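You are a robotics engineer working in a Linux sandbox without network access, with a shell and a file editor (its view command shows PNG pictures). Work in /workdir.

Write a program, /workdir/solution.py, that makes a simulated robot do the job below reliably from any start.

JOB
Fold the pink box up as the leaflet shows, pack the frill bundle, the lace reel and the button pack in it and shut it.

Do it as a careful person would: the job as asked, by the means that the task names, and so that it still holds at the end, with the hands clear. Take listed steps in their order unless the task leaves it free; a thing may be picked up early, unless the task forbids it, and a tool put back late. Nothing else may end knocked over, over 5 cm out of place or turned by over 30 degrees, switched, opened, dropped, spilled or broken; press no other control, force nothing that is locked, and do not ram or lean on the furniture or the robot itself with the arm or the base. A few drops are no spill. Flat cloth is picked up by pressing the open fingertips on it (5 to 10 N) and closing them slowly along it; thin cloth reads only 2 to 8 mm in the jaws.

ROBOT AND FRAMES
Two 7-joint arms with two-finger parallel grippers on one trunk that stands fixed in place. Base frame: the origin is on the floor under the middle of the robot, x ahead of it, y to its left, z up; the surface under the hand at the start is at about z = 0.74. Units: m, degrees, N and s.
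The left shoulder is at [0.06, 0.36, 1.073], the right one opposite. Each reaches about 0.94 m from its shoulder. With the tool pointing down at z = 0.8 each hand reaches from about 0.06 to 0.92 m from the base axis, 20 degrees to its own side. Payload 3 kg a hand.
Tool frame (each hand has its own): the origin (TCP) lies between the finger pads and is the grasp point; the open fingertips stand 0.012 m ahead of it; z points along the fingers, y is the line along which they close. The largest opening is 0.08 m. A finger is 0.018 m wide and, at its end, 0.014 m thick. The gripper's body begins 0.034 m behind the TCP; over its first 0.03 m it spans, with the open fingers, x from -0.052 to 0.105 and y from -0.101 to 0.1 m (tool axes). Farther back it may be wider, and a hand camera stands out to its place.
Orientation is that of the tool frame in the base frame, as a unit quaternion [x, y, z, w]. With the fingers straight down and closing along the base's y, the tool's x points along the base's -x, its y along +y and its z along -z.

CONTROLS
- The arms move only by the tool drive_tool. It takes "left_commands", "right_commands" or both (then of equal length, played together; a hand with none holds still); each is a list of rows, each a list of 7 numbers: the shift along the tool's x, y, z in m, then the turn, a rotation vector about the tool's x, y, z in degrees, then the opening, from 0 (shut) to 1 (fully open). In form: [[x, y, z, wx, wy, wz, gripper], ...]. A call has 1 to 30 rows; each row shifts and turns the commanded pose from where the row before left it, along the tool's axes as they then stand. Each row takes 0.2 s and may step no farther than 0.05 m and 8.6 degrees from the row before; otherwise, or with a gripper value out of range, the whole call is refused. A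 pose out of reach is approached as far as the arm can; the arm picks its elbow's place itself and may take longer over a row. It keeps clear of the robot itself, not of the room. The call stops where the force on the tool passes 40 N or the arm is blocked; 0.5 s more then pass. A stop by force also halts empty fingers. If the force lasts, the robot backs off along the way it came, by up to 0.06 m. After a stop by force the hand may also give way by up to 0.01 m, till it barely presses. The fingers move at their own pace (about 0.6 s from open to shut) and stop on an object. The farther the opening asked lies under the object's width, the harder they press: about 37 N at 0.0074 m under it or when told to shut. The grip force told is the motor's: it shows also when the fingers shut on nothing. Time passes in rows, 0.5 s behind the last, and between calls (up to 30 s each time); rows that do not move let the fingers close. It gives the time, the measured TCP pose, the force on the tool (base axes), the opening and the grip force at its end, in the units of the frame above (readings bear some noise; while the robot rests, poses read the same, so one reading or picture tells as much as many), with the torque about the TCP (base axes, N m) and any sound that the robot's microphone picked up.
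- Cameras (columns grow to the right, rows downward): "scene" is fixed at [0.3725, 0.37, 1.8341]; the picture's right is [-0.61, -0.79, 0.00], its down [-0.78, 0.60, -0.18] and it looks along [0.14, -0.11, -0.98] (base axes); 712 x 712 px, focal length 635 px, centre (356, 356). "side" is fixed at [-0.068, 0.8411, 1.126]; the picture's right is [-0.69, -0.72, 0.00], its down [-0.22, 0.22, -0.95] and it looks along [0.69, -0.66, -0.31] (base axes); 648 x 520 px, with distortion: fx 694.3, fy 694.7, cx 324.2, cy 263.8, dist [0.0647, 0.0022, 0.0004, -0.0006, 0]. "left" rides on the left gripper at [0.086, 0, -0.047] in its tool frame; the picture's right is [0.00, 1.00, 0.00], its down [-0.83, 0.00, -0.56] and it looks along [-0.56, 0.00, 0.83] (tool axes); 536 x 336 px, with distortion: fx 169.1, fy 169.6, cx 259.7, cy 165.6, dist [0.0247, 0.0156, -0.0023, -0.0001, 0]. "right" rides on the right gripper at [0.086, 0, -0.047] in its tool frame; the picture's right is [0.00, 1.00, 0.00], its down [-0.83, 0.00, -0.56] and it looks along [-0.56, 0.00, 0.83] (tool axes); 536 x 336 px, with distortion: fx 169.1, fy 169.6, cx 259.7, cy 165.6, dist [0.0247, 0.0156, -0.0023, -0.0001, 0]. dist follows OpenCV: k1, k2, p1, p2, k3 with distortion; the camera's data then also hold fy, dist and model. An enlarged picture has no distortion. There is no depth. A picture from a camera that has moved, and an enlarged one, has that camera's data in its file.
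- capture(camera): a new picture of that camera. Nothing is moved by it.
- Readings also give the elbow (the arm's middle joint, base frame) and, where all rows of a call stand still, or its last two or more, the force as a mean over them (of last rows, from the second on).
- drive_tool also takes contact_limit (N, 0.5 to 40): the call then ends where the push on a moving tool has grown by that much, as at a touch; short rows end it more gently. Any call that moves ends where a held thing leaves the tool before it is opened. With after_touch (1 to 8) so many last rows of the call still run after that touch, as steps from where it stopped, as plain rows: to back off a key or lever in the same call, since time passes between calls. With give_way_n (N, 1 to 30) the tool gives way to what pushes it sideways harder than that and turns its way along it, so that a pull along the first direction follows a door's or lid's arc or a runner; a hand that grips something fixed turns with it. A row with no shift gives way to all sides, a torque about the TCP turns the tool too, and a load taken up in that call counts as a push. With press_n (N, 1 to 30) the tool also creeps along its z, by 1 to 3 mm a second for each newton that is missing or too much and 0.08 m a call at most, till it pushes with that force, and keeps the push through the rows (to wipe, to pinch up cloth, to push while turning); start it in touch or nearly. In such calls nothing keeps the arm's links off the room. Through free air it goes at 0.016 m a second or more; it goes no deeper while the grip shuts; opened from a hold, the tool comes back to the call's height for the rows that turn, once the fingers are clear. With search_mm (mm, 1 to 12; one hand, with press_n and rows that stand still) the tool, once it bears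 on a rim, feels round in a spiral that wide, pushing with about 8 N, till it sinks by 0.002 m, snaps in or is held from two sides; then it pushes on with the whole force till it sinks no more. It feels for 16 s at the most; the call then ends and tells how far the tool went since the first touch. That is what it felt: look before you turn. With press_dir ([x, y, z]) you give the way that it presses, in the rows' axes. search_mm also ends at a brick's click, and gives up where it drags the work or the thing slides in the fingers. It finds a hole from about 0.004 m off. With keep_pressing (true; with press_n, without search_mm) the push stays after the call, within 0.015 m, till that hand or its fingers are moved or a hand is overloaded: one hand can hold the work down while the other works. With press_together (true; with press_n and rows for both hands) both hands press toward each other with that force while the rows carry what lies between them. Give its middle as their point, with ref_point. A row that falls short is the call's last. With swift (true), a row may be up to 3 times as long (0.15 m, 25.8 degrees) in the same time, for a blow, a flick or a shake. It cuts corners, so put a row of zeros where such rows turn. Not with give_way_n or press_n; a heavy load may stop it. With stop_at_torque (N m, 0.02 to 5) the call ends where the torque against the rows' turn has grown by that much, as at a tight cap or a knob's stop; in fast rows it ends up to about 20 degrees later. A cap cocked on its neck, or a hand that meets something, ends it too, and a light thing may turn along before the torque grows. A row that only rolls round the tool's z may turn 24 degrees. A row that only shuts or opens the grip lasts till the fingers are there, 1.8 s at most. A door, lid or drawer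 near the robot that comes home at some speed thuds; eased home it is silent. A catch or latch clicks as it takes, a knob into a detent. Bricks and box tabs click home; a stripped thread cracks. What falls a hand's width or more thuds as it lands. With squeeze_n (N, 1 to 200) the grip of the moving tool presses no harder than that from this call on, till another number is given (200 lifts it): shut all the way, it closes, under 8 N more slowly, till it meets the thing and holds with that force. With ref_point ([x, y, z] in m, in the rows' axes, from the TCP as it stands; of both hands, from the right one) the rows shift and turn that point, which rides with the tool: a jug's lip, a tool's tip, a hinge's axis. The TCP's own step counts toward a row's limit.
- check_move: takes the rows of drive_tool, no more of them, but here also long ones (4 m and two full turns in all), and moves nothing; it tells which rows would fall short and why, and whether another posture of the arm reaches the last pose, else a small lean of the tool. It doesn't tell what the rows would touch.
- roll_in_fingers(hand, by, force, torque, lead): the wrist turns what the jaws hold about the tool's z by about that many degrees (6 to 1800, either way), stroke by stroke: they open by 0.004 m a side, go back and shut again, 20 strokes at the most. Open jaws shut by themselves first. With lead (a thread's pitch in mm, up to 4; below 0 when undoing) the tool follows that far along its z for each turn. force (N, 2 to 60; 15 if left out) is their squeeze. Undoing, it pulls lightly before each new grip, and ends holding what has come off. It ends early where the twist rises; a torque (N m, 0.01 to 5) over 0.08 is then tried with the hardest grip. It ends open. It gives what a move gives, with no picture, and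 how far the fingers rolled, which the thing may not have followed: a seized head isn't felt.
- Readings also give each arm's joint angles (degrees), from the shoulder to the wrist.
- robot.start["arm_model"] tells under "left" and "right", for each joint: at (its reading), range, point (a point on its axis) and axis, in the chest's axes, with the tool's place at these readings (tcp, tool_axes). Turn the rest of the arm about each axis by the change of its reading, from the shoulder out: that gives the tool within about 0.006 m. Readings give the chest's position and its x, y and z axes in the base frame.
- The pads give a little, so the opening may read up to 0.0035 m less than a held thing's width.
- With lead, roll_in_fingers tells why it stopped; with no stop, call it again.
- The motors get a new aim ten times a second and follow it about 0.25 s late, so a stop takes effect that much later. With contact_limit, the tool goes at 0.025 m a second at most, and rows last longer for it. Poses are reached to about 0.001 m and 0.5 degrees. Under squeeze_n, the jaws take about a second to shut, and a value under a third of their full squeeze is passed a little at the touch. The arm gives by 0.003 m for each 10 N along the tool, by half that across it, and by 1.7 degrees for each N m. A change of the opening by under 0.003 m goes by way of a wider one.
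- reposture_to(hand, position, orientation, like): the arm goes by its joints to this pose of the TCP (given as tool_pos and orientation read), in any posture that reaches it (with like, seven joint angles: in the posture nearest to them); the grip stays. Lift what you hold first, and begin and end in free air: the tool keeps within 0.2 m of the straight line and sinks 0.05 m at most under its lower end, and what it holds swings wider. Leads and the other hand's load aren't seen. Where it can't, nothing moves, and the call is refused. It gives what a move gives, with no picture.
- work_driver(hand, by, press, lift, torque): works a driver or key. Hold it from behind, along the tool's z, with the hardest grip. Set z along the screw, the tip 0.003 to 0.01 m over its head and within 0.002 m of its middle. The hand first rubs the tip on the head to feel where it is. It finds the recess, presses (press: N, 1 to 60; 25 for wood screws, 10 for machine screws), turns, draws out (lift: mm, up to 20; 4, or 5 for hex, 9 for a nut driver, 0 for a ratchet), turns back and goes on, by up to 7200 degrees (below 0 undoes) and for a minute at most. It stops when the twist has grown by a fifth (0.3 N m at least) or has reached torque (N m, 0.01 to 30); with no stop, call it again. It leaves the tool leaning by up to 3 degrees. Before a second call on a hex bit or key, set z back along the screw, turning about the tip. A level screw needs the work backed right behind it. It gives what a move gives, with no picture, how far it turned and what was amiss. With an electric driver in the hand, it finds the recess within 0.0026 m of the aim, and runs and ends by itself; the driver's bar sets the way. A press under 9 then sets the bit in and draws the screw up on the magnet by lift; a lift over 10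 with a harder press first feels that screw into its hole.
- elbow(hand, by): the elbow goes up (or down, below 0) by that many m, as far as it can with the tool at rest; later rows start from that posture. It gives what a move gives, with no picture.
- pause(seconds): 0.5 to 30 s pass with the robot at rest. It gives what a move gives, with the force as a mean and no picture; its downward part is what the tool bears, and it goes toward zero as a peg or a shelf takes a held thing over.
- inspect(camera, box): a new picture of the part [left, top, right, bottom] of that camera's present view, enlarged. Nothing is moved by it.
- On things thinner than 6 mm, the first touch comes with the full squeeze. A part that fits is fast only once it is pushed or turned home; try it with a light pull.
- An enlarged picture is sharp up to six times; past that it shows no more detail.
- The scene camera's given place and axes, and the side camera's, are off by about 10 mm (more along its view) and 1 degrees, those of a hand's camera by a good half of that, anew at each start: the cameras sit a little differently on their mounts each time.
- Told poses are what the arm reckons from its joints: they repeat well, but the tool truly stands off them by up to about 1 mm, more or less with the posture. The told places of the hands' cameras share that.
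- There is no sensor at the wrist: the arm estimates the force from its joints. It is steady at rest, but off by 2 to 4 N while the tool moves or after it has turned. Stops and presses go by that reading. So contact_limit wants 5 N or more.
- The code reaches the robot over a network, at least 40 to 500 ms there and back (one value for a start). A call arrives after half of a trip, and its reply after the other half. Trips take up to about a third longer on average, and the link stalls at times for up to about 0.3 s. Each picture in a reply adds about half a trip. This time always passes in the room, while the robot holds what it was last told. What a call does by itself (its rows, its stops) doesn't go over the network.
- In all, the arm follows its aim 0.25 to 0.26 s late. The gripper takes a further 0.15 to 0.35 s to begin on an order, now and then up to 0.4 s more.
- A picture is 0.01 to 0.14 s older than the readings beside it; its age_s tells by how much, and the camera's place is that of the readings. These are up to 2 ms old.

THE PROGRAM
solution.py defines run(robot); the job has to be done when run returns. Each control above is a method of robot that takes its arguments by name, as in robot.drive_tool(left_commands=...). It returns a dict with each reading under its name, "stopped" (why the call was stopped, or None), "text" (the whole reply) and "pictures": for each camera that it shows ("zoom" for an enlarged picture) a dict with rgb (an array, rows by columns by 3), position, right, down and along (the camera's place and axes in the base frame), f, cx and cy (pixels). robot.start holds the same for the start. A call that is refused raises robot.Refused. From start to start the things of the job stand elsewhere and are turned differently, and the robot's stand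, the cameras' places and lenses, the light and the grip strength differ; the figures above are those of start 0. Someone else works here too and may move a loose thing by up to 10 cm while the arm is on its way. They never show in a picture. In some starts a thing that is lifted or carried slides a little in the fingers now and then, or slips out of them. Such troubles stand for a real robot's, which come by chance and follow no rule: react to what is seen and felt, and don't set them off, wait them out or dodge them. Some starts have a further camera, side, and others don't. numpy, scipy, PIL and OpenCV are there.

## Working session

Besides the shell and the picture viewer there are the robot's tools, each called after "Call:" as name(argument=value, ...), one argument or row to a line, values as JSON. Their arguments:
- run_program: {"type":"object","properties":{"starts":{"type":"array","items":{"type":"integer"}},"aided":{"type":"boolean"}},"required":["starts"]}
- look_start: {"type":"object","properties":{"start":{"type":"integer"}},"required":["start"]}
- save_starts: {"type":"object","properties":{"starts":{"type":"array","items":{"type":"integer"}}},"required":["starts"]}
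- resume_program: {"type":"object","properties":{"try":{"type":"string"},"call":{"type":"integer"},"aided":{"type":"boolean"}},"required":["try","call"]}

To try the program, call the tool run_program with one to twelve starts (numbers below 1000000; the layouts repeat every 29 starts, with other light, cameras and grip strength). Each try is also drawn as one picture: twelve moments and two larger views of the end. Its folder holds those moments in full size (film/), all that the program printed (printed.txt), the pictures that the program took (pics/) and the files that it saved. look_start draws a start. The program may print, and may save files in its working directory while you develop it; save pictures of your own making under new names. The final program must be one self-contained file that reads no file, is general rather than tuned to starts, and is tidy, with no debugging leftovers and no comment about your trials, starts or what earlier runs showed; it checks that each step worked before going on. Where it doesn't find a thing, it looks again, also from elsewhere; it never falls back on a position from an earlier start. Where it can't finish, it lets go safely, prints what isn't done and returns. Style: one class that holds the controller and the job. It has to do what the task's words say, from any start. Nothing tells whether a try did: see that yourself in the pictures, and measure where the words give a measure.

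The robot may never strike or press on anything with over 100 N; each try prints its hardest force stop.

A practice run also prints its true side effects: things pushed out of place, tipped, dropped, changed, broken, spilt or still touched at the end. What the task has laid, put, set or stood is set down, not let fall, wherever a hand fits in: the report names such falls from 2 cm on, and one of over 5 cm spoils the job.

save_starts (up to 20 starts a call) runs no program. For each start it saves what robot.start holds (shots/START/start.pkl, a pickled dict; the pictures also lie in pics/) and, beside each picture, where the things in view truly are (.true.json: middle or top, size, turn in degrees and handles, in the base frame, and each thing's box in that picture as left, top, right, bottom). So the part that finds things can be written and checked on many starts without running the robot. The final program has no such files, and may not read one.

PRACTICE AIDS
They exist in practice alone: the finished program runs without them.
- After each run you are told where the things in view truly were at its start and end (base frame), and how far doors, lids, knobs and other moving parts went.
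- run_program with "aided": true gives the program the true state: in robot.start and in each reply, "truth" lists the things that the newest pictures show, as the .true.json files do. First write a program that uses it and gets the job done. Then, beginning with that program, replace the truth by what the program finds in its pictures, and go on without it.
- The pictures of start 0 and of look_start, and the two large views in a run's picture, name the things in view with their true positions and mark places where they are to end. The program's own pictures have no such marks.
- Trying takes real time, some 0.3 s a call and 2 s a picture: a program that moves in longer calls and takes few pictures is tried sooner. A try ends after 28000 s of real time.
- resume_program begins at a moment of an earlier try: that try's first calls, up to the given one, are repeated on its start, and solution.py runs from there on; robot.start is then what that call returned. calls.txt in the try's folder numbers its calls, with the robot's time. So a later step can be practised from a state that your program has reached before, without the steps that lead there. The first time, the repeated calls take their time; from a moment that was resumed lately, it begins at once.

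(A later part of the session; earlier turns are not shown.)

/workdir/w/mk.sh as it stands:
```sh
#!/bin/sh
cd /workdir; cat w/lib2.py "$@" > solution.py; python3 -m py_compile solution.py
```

```bash
cd /workdir/f; ls -la; wc -l *.py; cat mk.sh; cat a_head.py a2_model.py b_motion.py
```

```text
total 220
drwxr-xr-x 2 agent agent  4096 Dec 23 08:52 .
drwxr-xr-x 9 agent agent  4096 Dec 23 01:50 ..
-rw-r--r-- 1 agent agent  3457 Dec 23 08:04 a2_model.py
-rw-r--r-- 1 agent agent  2001 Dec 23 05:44 a_head.py
-rw-r--r-- 1 agent agent  1572 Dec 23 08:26 air.py
-rw-r--r-- 1 agent agent   527 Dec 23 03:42 ang.py
-rw-r--r-- 1 agent agent  9477 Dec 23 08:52 b_motion.py
-rw-r--r-- 1 agent agent 16574 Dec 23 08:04 c_vision.py
-rw-r--r-- 1 agent agent  6018 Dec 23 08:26 d_survey.py
-rw-r--r-- 1 agent agent   537 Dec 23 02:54 data.py
-rw-r--r-- 1 agent agent  6922 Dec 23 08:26 dev.py
-rw-r--r-- 1 agent agent  2730 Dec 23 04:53 dry.py
-rw-r--r-- 1 agent agent   961 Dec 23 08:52 e.py
-rw-r--r-- 1 agent agent  5966 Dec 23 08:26 e_items.py
-rw-r--r-- 1 agent agent   239 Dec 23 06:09 ed.py
-rw-r--r-- 1 agent agent 11229 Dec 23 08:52 f_fold.py
-rw-r--r-- 1 agent agent  8894 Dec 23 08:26 g_lid.py
-rw-r--r-- 1 agent agent  2484 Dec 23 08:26 g_z.py
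-rw-r--r-- 1 agent agent    54 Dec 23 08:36 m1.py
-rw-r--r-- 1 agent agent   525 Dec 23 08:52 m2.py
-rwxr-xr-x 1 agent agent   776 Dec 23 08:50 mk.sh
-rw-r--r-- 1 agent agent   900 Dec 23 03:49 names.py
-rw-r--r-- 1 agent agent  1744 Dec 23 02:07 off.py
-rw-r--r-- 1 agent agent 10079 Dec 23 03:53 old_fold.txt
-rw-r--r-- 1 agent agent 10610 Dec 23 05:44 old_fold2.txt
-rw-r--r-- 1 agent agent  1204 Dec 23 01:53 p1.py
-rw-r--r-- 1 agent agent   913 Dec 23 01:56 t1.py
-rw-r--r-- 1 agent agent  1348 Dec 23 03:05 t10.py
-rw-r--r-- 1 agent agent   494 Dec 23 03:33 t11.py
-rw-r--r-- 1 agent agent   962 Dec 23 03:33 t12.py
-rw-r--r-- 1 agent agent  1471 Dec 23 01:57 t2.py
-rw-r--r-- 1 agent agent  1947 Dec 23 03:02 t3.py
-rw-r--r-- 1 agent agent  1539 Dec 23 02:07 t4.py
-rw-r--r-- 1 agent agent   875 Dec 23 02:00 t5.py
-rw-r--r-- 1 agent agent  1020 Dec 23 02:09 t6.py
-rw-r--r-- 1 agent agent   803 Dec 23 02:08 t7.py
-rw-r--r-- 1 agent agent  1019 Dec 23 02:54 t8.py
-rw-r--r-- 1 agent agent   755 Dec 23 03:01 t9.py
   67 a2_model.py
   70 a_head.py
   33 air.py
    9 ang.py
  187 b_motion.py
  283 c_vision.py
  106 d_survey.py
   11 data.py
  103 dev.py
   51 dry.py
   15 e.py
  109 e_items.py
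    4 ed.py
  203 f_fold.py
  162 g_lid.py
   55 g_z.py
    2 m1.py
    9 m2.py
   14 names.py
   32 off.py
   22 p1.py
   15 t1.py
   18 t10.py
    9 t11.py
   19 t12.py
   26 t2.py
   27 t3.py
   20 t4.py
   13 t5.py
   16 t6.py
   13 t7.py
   17 t8.py
   11 t9.py
 1751 total
#!/bin/sh
# usage: f/mk.sh main.py [run_prefix step]
cd /workdir; cat f/a_head.py f/a2_model.py f/b_motion.py f/c_vision.py f/d_survey.py f/e_items.py f/f_fold.py $(ls f/g_*.py 2>/dev/null) f/dev.py > solution.py
if [ -n "$2" ]; then python3 - "$2" "$3" >> solution.py <<'P'
import sys,glob,pickle,base64
r=sorted(glob.glob('/workdir/runs/%s*'%sys.argv[1]))[0]; k=sys.argv[2]; k=int(k) if k.isdigit() else k
S=pickle.load(open(r+'/snaps.pkl','rb')); n,s=S[k]; n+=len(open(r+'/calls.txt').read().strip().split('\n'))-S['end'] if 'end' in S else 0
print('STATE=%r'%base64.b64encode(s)); print(r,'call',n,file=sys.stderr)
P
else echo "STATE=None" >> solution.py; fi
echo "FIRST=${3:-0}" >> solution.py; cat $1 >> solution.py; python3 -m py_compile solution.py
python3 f/names.py
"""Folds the pink mailer box, packs frill bundle, lace reel and button pack in it and shuts it.

Lengths are in mm and angles in degrees. Poses of the fingertips are given in the box frame: its
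origin lies on the table under the middle of the box's base, X points toward the robot, Y toward
the lid and Z up. The arm at the front wall's end is FRONT, the one at the lid's end is LID.
"""
import re

import cv2
import numpy as np
from scipy import ndimage
from scipy.spatial.transform import Rotation

EX, EY, EZ = np.eye(3)
TABLE = 740.0
ARMS = FRONT, LID = -1, 1
SIDES = FAR, NEAR = -1, 1
HANDS = ('left', 'right')
TIP = 12.0
FINGER = 14.0
HALF_PAD = 9.0
HALF_CARD = 1.33


def sin(angle):
    return np.sin(np.radians(angle))


def cos(angle):
    return np.cos(np.radians(angle))


def vec(*values):
    return np.array(values, float)


def turn(rotation_vector):
    return Rotation.from_rotvec(rotation_vector, degrees=True).as_matrix()


def turn_between(first, second):
    return Rotation.from_matrix(first.T @ second).as_rotvec(degrees=True)


def wrap(angle, period=360.0):
    return (angle + period / 2) % period - period / 2


def tool_pose(tip, along, camera, gap=None):
    """TCP, tool axes and opening for fingertips at tip that point along, the hand camera on the given side."""
    z = along / np.linalg.norm(along)
    x = camera - z * (camera @ z)
    x = x / np.linalg.norm(x)
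    return tip - TIP * z, np.column_stack([x, np.cross(z, x), z]), gap


def heading(angle):
    return vec(cos(angle), sin(angle))


def underside(angle):
    """The outer normal of a panel that has been raised by angle, as (out, up)."""
    return vec(sin(angle), -cos(angle))


def leading_corner(angle, lean, length, lap):
    """Where, as (out, up) from the crease, the corner of a leaning finger is that pushes a panel from outside."""
    edge = length * heading(angle) + HALF_CARD * underside(angle)
    return edge - lap * (vec(sin(lean), cos(lean)) if angle + lean < 90 else heading(angle))


def on_lid(back, lid, along, out=0):
    """Y and Z of the place along the lid from its crease and out from its middle plane, at these creases' angles."""
    return vec(81.5, HALF_CARD) + 53.2 * heading(back) + along * heading(back + lid) + out * underside(back + lid)


def mirrored(half):
    return half + [(-x, y) for x, y in reversed(half)]


def oblong(length, width):
    return mirrored([(length / 2, -width / 2), (length / 2, width / 2)])


def blank_panels():
    """Each panel of the flat blank: its parent, a point on its crease, the way out from there, its outline."""
    panels = {
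        'base': (None, (0, 0), (0, 0), mirrored([(101.5, -81.5), (101.5, 81.5)])),
        'front wall': ('base', (0, -81.5), (0, -1), mirrored([(103, -134.5), (103, -81.5)])),
        'wall top': ('front wall', (0, -134.5), (0, -1), mirrored([(99, -141.3), (99, -134.5)])),
        'inner wall': ('wall top', (0, -141.3), (0, -1), mirrored(
            [(38, -194), (39, -197), (72.5, -197), (73.5, -194), (95.7, -194), (99, -141.3)])),
        'back wall': ('base', (0, 81.5), (0, 1), mirrored([(101.2, 81.5), (101.2, 134.7)])),
        'lid': ('back wall', (0, 134.7), (0, 1), mirrored([(98, 134.7), (98, 287.7)])),
        'flap': ('lid', (0, 287.7), (0, 1), mirrored([(92.6, 287.7), (80.6, 332)])),
    }
    wing = [(97.2, 141), (106.7, 142.7), (113.7, 147.5), (125, 158.7), (133.7, 172.5), (142.5, 189.7), (142.5, 262.5), (97.2, 281)]
    wall = [(101.5, -79.6), (154.7, -79.6), (154.7, 77), (101.5, 77)]
    ear = [(105, 78.3), (105, 138.5), (142.9, 138.5), (152.9, 118.5), (152.9, 78.3)]
    for side in (FAR, NEAR):
        panels['side', side] = 'base', (side * 101.5, 0), (side, 0), vec(*wall) * (side, 1)
        panels['wing', side] = 'lid', (side * 97.2, 0), (side, 0), vec(*wing) * (side, 1)
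        for end in (FRONT, LID):
            panels['ear', side, end] = ('side', side), (0, end * 78.3), (0, end), vec(*ear) * (side, end) - (0, 1.3)
    return panels


def spaced(outline, spacing):
    """Points along a closed outline, its corners among them."""
    corners = vec(*outline)
    return np.vstack([np.linspace(start, end, int(np.linalg.norm(end - start) / spacing) + 1, endpoint=False)
                      for start, end in zip(corners, np.roll(corners, -1, axis=0))])


PANELS = blank_panels()
PANEL_RIMS = [spaced(panel[3], 6) for panel in PANELS.values()]
CREASES = list(PANELS)[1:]
CREASE_AXES = np.cross([(*PANELS[name][2], 0) for name in CREASES], EZ)
MOUNT_SPREAD = vec(6, 6, 6, 0.6, 0.6, 0.6)
FLAT_SPREAD = vec(30, 30, 10, *[0.01] * len(CREASES))
PAIRS = {'side': (101.5, 53.0, 0), 'wing': (97.2, 45.3, 224)}
BOX = 'pink box'
ITEM_HEIGHT = 20.0
ITEMS = {'frill bundle': (100, 52), 'lace reel': (52, 52), 'button pack': (80, 40)}
RING = [(26 * cos(angle), 26 * sin(angle)) for angle in range(0, 360, 15)]
ITEM_RIMS = {
    'frill bundle': {10: oblong(84, 52), 20: oblong(76, 44)},
    'lace reel': {0: RING, 20: RING},
    'button pack': {0: oblong(80, 40), 20: oblong(80, 40)},
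}
PACKED = {'frill bundle': (-30, -24, 0), 'lace reel': (-35, 40, 90), 'button pack': (50, 28, 90)}
GRASP_HEIGHT = 9.0
SHOULDER = (60, 360)
BLANK_AREA = mirrored([(125, -235), (170, -150), (170, 150), (155, 290), (110, 370)])
WORK_AREA = mirrored([(150, -300), (210, -230), (250, -40), (250, 200), (190, 315)])
CELL = 5
MAP = np.stack(np.meshgrid(np.arange(200, 900, CELL), np.arange(-750, 750, CELL), [TABLE], indexing='ij'), axis=-1)[:, :, 0]

class BoxPacker:
    def __init__(self, robot):
        self.robot = robot
        self.reading = robot.start
        self.hand = {FRONT: 'left', LID: 'right'}
        self.aim = {hand: self.measured(hand) for hand in HANDS}
        self.opening = {hand: self.reading[hand + '_finger_gap'] * 1000 for hand in HANDS}
        self.clicks = 0
        self.white = {}
        self.box = np.zeros(3 + len(CREASES))
        self.items = {}
        self.held = None
        self.places = {}
        self.mounts = {camera: np.zeros(6) for camera in ('scene', *HANDS)}
        self.set_frame((470, 0, 180))

    # ---------------------------------------------------------------- frames and poses

    def set_frame(self, place):
        """Puts the box frame at (x, y, yaw); it is mirrored if the lid lies to the robot's left."""
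        self.place = vec(*place)
        self.origin = vec(place[0], place[1], TABLE)
        self.axes = turn(EZ * place[2]) @ self.handedness()

    def handedness(self):
        return np.diag([1 if self.hand[LID] == 'right' else -1, 1, 1])

    def pose(self, tip, along=-EZ, camera=EX, gap=None):
        return tool_pose(self.origin + self.axes @ vec(*tip), self.axes @ along, self.axes @ camera, gap)

    def shifted(self, arm, by=(0, 0, 0), gap=None):
        position, axes = self.aim[self.hand[arm]]
        return position + self.axes @ vec(*by), axes, gap

    def lifted(self, arm, height):
        """The path straight up to a height, empty if the fingertips are higher already."""
        rise = height - self.tip(arm)[2]
        return [self.shifted(arm, (0, 0, rise))] if rise > 5 else []

    def pitched(self, pose, angle, pivot):
        """A pose turned about the line along X through pivot."""
        spin = self.axes @ turn(EX * angle) @ self.axes.T
        centre = self.origin + self.axes @ vec(*pivot)
        return centre + spin @ (pose[0] - centre), spin @ pose[1], pose[2]

    def measured(self, hand):
        return (vec(*self.reading[hand + '_tool_pos']) * 1000,
                Rotation.from_quat(self.reading[hand + '_orientation']).as_matrix())

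    def tip(self, arm):
        position, axes = self.measured(self.hand[arm])
        return self.axes.T @ (position + TIP * axes[:, 2] - self.origin)

    def gap(self, arm):
        return self.reading[self.hand[arm] + '_finger_gap'] * 1000

    def force(self, arm):
        return self.axes.T @ vec(*self.reading[self.hand[arm] + '_contact_force'])

    # ---------------------------------------------------------------- motion

    def interpolate(self, hand, path, step, swing):
        (position, axes), gap, poses = self.aim[hand], self.opening[hand], []
        for target, target_axes, new_gap in path:
            gap = gap if new_gap is None else new_gap
            spin = turn_between(axes, target_axes)
            count = int(np.ceil(max(np.linalg.norm(target - position) / step, np.linalg.norm(spin) / swing, 0.5) - 1e-6))
            poses += [(position + (target - position) * part, axes @ turn(spin * part), gap)
                      for part in np.arange(1, count + 1) / count]
            position, axes = target, target_axes
        return poses

    def row_to(self, hand, target, target_axes, gap):
        """The next row toward a pose. Rows are rounded as the robot rounds them, so that no error adds up."""
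        position, axes = self.aim[hand]
        shift, spin = np.round(axes.T @ (target - position), 1), np.round(turn_between(axes, target_axes), 1)
        self.aim[hand], self.opening[hand] = (position + axes @ shift, axes @ turn(spin)), gap
        return [*map(float, shift / 1000), *map(float, spin), float(np.clip(gap / 80, 0, 1))]

    def move_both(self, front, lid, step=45, swing=8, still=0, **options):
        """Plays the two arms' paths together; raises RuntimeError if they are not gone to their ends.

        Card that slides out from between open fingers is no reason to stop.
        """
        paths = {self.hand[arm]: self.interpolate(self.hand[arm], path, step, swing)
                 for arm, path in ((FRONT, front), (LID, lid)) if path}
        length = max(map(len, paths.values())) + still
        for first in range(0, length, 30):
            commands = {hand + '_commands': [self.row_to(hand, *poses[min(index, len(poses) - 1)])
                                             for index in range(first, min(first + 30, length))]
                        for hand, poses in paths.items()}
            self.reading = self.robot.drive_tool(**commands, **options)
            self.clicks += self.reading['text'].count('click')
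            stopped, short = self.reading['stopped'], 'short' in self.reading['text']
            for hand in HANDS:
                if stopped or hand in paths and (short or self.strayed(hand)):
                    self.aim[hand] = self.measured(hand)
            if stopped and 'left the tool' in stopped and self.opening[re.search(r'(\w+) hand', stopped)[1]] > 0:
                row = first + int(re.search(r'row (\d+)', stopped)[1])
                rest = [paths.get(self.hand[arm], []) for arm in ARMS]
                return self.move_both(*(poses[min(row, len(poses) - 1):] for poses in rest),
                                      step=step, swing=swing, still=still, **options)
            if stopped and 'contact_limit' in options:
                return
            if stopped or short:
                raise RuntimeError(stopped or 'a pose is out of reach')

    def move(self, arm, *path, **options):
        self.move_both(*((path, ()) if arm == FRONT else ((), path)), **options)

    def strayed(self, hand):
        """True if a hand that nothing pushes is not where it was sent."""
        (position, axes), (target, target_axes) = self.measured(hand), self.aim[hand]
        free = np.linalg.norm(self.reading[hand + '_contact_force']) < 5
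        return free and (np.linalg.norm(position - target) > 4 or np.linalg.norm(turn_between(axes, target_axes)) > 2)

    def raise_elbows(self):
        """Brings back up an elbow that has swung to the side."""
        for hand, side in zip(HANDS, (1, -1)):
            tool, elbow = (vec(*self.reading[hand + part][:2]) * 1000 - vec(*SHOULDER) * (1, side)
                           for part in ('_tool_pos', '_elbow'))
            if abs(tool[0] * elbow[1] - tool[1] * elbow[0]) > 45 * np.linalg.norm(tool):
                self.reading = self.robot.elbow(hand=hand, by=0.15)

    def wait(self, seconds):
        self.reading = self.robot.pause(seconds=seconds)
        self.clicks += self.reading['text'].count('click')

    def move_pair(self, path, **options):
        """Moves both arms; path(arm) gives the poses of each."""
        self.move_both(path(FRONT), path(LID), **options)

    def carry(self, arms, goal):
        """Takes the box, held by the given arms, and its frame to the goal (x, y, yaw)."""
        start, origin, axes = self.place, self.origin, self.axes
        paths = {arm: [] for arm in ARMS}
        for part in np.linspace(0, 1, 9)[1:]:
            self.set_frame(start + part * (goal - start))
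            spin = self.axes @ axes.T
            for arm in arms:
                position, tool = self.aim[self.hand[arm]]
                paths[arm].append((self.origin + spin @ (position - origin), spin @ tool, None))
        self.box[:3] = goal
        self.move_pair(paths.get, step=10, swing=2)

    def grip(self, arm, thinnest, thickest, **options):
        self.move(arm, self.shifted(arm, gap=0), **options)
        if not thinnest <= self.gap(arm) <= thickest:
            raise RuntimeError(f'the fingers shut at {self.gap(arm):.0f} mm')

    def let_go(self, arm):
        self.move(arm, self.shifted(arm, gap=30))
        self.move(arm, self.shifted(arm, (0, 0, 75)))

    def reach_edges(self, arms, pose_at):
        """Sets these arms' fingertips beside edges of the flat card and returns their heights, just clear of the table.

        pose_at(arm, height, clear) is the pose that far outside the edge. The table's height is felt on the card.
        """
        def follow(stops, step):
            self.move_pair(lambda arm: [pose_at(arm, *stop) for stop in stops(arm) if arm in arms], step=step)

        follow(lambda arm: [(90, -10), (30, -10)], 45)
        follow(lambda arm: [(6, -10)], 8)
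        follow(lambda arm: [(0.8, -10)], 1)
        felt = {arm: self.measured(self.hand[arm])[0][2] - pose_at(arm, 0, 0)[0][2] for arm in ARMS}
        if max(felt[arm] for arm in arms) > 6:
            raise RuntimeError('something lies on the card or under it')
        heights = {arm: min(felt[arm] - 2.2, 1.8) for arm in ARMS}
        follow(lambda arm: [(30, -10), (30, 8), (6, 8)], 15)
        follow(lambda arm: [(heights[arm], 8)], 1)
        return heights

    def withdraw(self):
        """Frees both hands from whatever they touch and lifts them."""
        for arm in ARMS:
            hand = self.hand[arm]
            self.aim[hand] = position, axes = self.measured(hand)
            if self.tip(arm)[2] < 140:
                back = position - 25 * axes[:, 2]
                for pose in ((position, axes, min(80, self.gap(arm) + 16)), (back, axes, None),
                             (vec(*back[:2], TABLE + 170), axes, None)):
                    try:
                        self.move(arm, pose, step=15, squeeze_n=200)
                    except RuntimeError as trouble:
                        print(f'While drawing the {hand} hand back: {trouble}')
```

```bash
cd /workdir/f; cat f_fold.py
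```

```text
    # ---------------------------------------------------------------- bringing the blank within reach

    def plan_places(self):
        """Where the box is to lie for each part of the work: clear of the table's edge and of what stands behind."""
        behind = ~self.bare & self.table & (np.abs(MAP[..., 1]) < 280) & (MAP[..., 0] > self.edge + 250)
        limit = MAP[behind.sum(axis=1) * CELL > 80, 0, 0].min(initial=900)
        bench = max(min(480, limit - 180), self.edge + 120, 420)
        side, yaw = self.side_of(FRONT), self.place[2] - wrap(self.place[2], 180)
        self.places = {'walls': vec(bench, 30 * side, yaw), 'lid': vec(bench, max(200, bench - 295) * side, yaw),
                       'packing': vec(bench, 0, yaw + 90 * side)}

    def clear_way(self):
        """Sets aside the items that lie where the blank will be slid or folded."""
        goal = self.places['walls']
        zone = self.footprint(vec(*WORK_AREA) * (1, self.side_of(FRONT)), (goal[0], 0, 0))
        for part in np.linspace(0, 1, 9):
            zone |= self.footprint(BLANK_AREA, self.place + part * (goal - self.place))
        for _ in range(8):
            in_the_way = [name for name in ITEMS if (self.item_cells(name) & zone).any()]
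            if not in_the_way:
                return
            self.set_aside(in_the_way[0], zone)
            self.seek_items(self.overview())
        raise RuntimeError('the items are still in the way')

    def slide_blank(self, goal):
        """Clamps the flat blank by its ends and slides it to the goal."""
        def at(arm, height, clear):
            out, up = vec((196.7 if arm == FRONT else 331.9) + clear, height) + HALF_PAD * heading(12)
            return self.pose((0, arm * out, up), vec(0, arm * sin(12), -cos(12)), arm * EY, 80)

        self.look()
        heights = self.reach_edges(ARMS, at)
        self.move_pair(lambda arm: [at(arm, heights[arm], -3.5)], step=1.2, still=1)
        self.move_pair(lambda arm: [self.shifted(arm, 3.5 * EZ)], step=2)
        self.carry(ARMS, goal)
        self.move_pair(lambda arm: [at(arm, heights[arm] + 3.5, 8)], step=4)

    def slide_box(self, goal):
        """Takes the box by its far side wall and slides it to the goal."""
        self.move(LID, *self.aloft(LID))
        self.grip_side(FRONT, FAR, -10, 0)
        self.carry([FRONT], goal)
        self.let_go(FRONT)

    def bring_to(self, place):
        goal = self.places[place] + (0, 0, 360 * round((self.place[2] - self.places[place][2]) / 360))
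        for _ in range(4):
            if np.linalg.norm(self.place[:2] - goal[:2]) < 15 and abs(self.place[2] - goal[2]) < 4:
                return
            (self.slide_box if self.angle(('side', FAR)) > 70 else self.slide_blank)(goal)
            self.look()
        raise RuntimeError('the box did not follow the hands')

    # ---------------------------------------------------------------- side walls and their ears

    def outside(self, kind, arm, corner, lean=0, aside=0):
        """FRONT at the far or LID at the near one of a pair of panels, the fingers' leading corner (out, up) from its crease."""
        crease, _, y = PAIRS[kind]
        out, up = corner + HALF_PAD * heading(-lean)
        return self.pose((arm * (crease + out), y + arm * aside, up), vec(-arm * sin(lean), 0, -cos(lean)), gap=44)

    def stand_by(self, kind):
        """Takes the hands past each other, on their way to or from a pair of panels."""
        y = PAIRS[kind][2]
        self.move_both([self.pose((-170, y - 90, 170))], [self.pose((180, y + 110, 195))])

    def press(self, kind, arm, inset):
        """Presses the base or the lid flat on the table, that far in from the crease on this arm's side."""
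        for height, step in ((100, 45), (50, 45), (12, 10), (0, 1.5)):
            self.move(arm, self.outside(kind, arm, vec(-inset, height), 15, 25), step=step)

    def lift_panel(self, kind, arm):
        """Lifts a flat side wall or wing by its edge; the second stroke gets under what the first has left raised."""
        def at(angle, radius, rise=0):
            corner = radius * heading(angle) + (0, rise)
            return self.outside(kind, arm, corner, np.interp(corner[1], (12, 38), (0, 15)))

        width = PAIRS[kind][1]
        lowest = self.reach_edges([arm], lambda _, height, clear: at(0, width + clear, height))[arm]
        for height in (lowest, lowest + 1.5):
            self.move(arm, at(0, width + 8, height), step=3)
            self.move(arm, at(0, width - 8, height), step=1.5)
            self.move(arm, *(at(angle, width - 8, height) for angle in range(8, 65, 8)), still=6)
            self.move(arm, at(52, width - 2), at(40, width + 4), at(28, width + 12), at(10, width + 12), step=15)

    def fold_up(self, kind, arm):
        """Bends a side wall or wing so far that it springs back upright, the far one of a pair first.

        The other hand presses the box down, or stops it at the foot of the panel that is up already.
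        """
        panel, width = (kind, arm), PAIRS[kind][1]

        def at(angle, clear=0, rise=0):
            lean = np.interp(angle, (60, 135), (0, 25))
            return self.outside(kind, arm, leading_corner(angle, lean, width, 14) + (clear, HALF_CARD + rise), lean)

        self.stand_by(kind)
        self.press(kind, -arm, 45 if arm == FAR else 75)
        if self.angle(panel) < 22:
            self.lift_panel(kind, arm)
        else:
            self.move(arm, at(25, 18, 80), at(25, 18, 25))
        if arm == NEAR:
            self.move(FAR, self.shifted(FAR, (0, 0, 90)), step=20)
            self.move(FAR, *(self.outside(kind, FAR, corner, 20) for corner in ((28, 100), (28, 25))))
            self.move(FAR, *(self.outside(kind, FAR, corner, 20) for corner in ((12, 9), (2, 9))), step=5)
        self.move(arm, at(25, 14), *map(at, np.linspace(28, 154, 22)), step=8)
        self.wait(6)
        self.move(arm, *map(at, np.linspace(144, 64, 9)), step=12)
        self.move_pair(lambda each: [self.shifted(each, (each * 6, 0, 12)), self.shifted(each, (each * 15, 0, 100))], step=20)
        self.stand_by(kind)
        self.expect({panel: 88})
        self.look(*((kind, side) for side in SIDES))
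        if self.angle(panel) < 76:
            raise RuntimeError(f'a {kind} did not stay up')

    def on_side(self, arm, side, angle, radius, y=0, lean=0, gap=None):
        """The jaws astride a side wall that stands at angle, their tips radius from its crease."""
        up = vec(side * cos(angle), 0, sin(angle))
        return self.pose(vec(side * 101.5, y, HALF_CARD) + radius * up, -up * cos(lean) - arm * EY * sin(lean), arm * EY, gap)

    def grip_side(self, arm, side, y, lean):
        angle = min(90, self.angle(('side', side)))
        self.move(arm, self.on_side(arm, side, 90, 110, y, lean, 44), self.on_side(arm, side, angle, 70, y, lean))
        self.move(arm, self.on_side(arm, side, angle, 36, y, lean), self.on_side(arm, side, 90, 36, y, lean), step=15)
        self.grip(arm, 1, 6)

    def fold_ear(self, side, arm):
        """One hand holds the side wall while the other sweeps the ear at its own end inward."""
        ear = 'ear', side, arm

        def at(angle, rise=0):
            along, behind = vec(-side * sin(angle), arm * cos(angle)), vec(side * cos(angle), arm * sin(angle))
            finger = HALF_CARD + FINGER * abs(behind[0]) + HALF_PAD * abs(behind[1])
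            place = vec(side * 101.5, arm * 78.3) + 40 * along + finger * behind
            return self.pose((*place, 35 + rise), -EZ - arm * EY * sin(10), arm * EY, 0)

        self.move(arm, self.pose((side * 100, arm * 160, 130), camera=arm * EY, gap=0))
        self.grip_side(-arm, side, -arm * 55, 22)
        self.move(arm, at(-18, 70), at(-18), step=30)
        self.move(arm, *map(at, np.linspace(0, 145, 11)), step=12)
        self.wait(4)
        self.move(arm, *map(at, np.linspace(130, 65, 5)), at(65, 70), step=20)
        self.let_go(-arm)
        self.expect({ear: 83})
        self.look(ear)
        if self.angle(ear) < 55:
            raise RuntimeError('an ear did not stay folded')

    # ---------------------------------------------------------------- the front wall

    def on_front(self, gap, height, lean=0, opening=None):
        """The jaws astride the front wall, the outer finger against it."""
        y, z = vec(-83, height) + gap / 2 * heading(lean)
        return self.pose((-20, y, z), vec(0, sin(lean), -cos(lean)), gap=gap if opening is None else opening)

    def roll_front(self):
        """Raises the front wall and rolls the inner wall over the ears till its tabs click into the base."""
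        def pushing(corner, lean):
            y, z = corner - (FINGER + 18) * heading(lean)
            return self.pose((-20, y, z), vec(0, sin(lean), -cos(lean)), gap=36)

        def raising(angle, clear=0, rise=0):
            lean = np.interp(angle, (0, 60, 100), (30, 25, 15))
            out, up = leading_corner(angle, lean, 109.7, 15)
            return pushing(vec(-81.5 - out - clear, HALF_CARD + up + rise), lean)

        def rolling(angle, radius):
            out, up = 6.8 * heading(45 + angle / 2) + radius * heading(angle) + HALF_CARD * underside(angle)
            return pushing(vec(-81.5 - out, 53 + HALF_CARD + up), np.interp(angle, (100, 170), (15, 0)))

        def tilted(pose, part=1):
            return self.pitched(pose, -14 * part, (0, 81.5, 0))

        self.grip_side(LID, NEAR, 45, 12)
        hold, parts = self.on_side(LID, NEAR, 90, 36, 45, 12), np.linspace(0, 1, 9)[1:]
        self.move(LID, tilted(hold), swing=3)
        self.move(FRONT, tilted(raising(0, 20, 80)), tilted(raising(0, 20)), step=30)
        self.move(FRONT, tilted(raising(0)), step=8)
        self.move_both([tilted(raising(42 * part), 1 - part) for part in parts], [tilted(hold, 1 - part) for part in parts])
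        self.move(FRONT, *map(raising, np.linspace(42, 96, 10)))
        self.move(FRONT, *map(rolling, np.linspace(105, 175, 8), np.linspace(35, 27, 8)), step=8)
        self.move(FRONT, self.pose((-20, -72, 57)), self.pose((-20, -72, 46)),
                  self.pose((-20, -66, 40)), self.pose((-20, -66, 25)), step=4)
        self.clicks = 0
        self.move(FRONT, self.on_front(32, 22), self.on_front(28, 18), self.on_front(24, 14), still=3)
        self.move(FRONT, self.on_front(14, 14, opening=0), still=4)
        for _ in range(3):
            if self.clicks < 2:
                self.move(FRONT, self.on_front(12, 14, 10, 0), swing=4)
                self.move(FRONT, self.on_front(10, 14, -8, 0), self.on_front(10, 14, 0, 0), swing=4)
        self.move(FRONT, self.on_front(10, 14, 0, 0))
        self.let_go(LID)
        self.move(LID, self.shifted(LID, (0, 100, 30)))
        self.let_go(FRONT)
        self.expect({'front wall': 90, 'wall top': 80, 'inner wall': 100, ('side', FAR): 89, ('side', NEAR): 89})
        self.expect({('ear', side, FRONT): 90 for side in SIDES})
        self.look('front wall', 'wall top', 'inner wall')
        self.note('clicks', self.clicks, self.box[3:6])
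        if self.angle('front wall') < 80 or self.angle('wall top') + self.angle('inner wall') < 150:
            raise RuntimeError("the inner wall's tabs did not hold")
```

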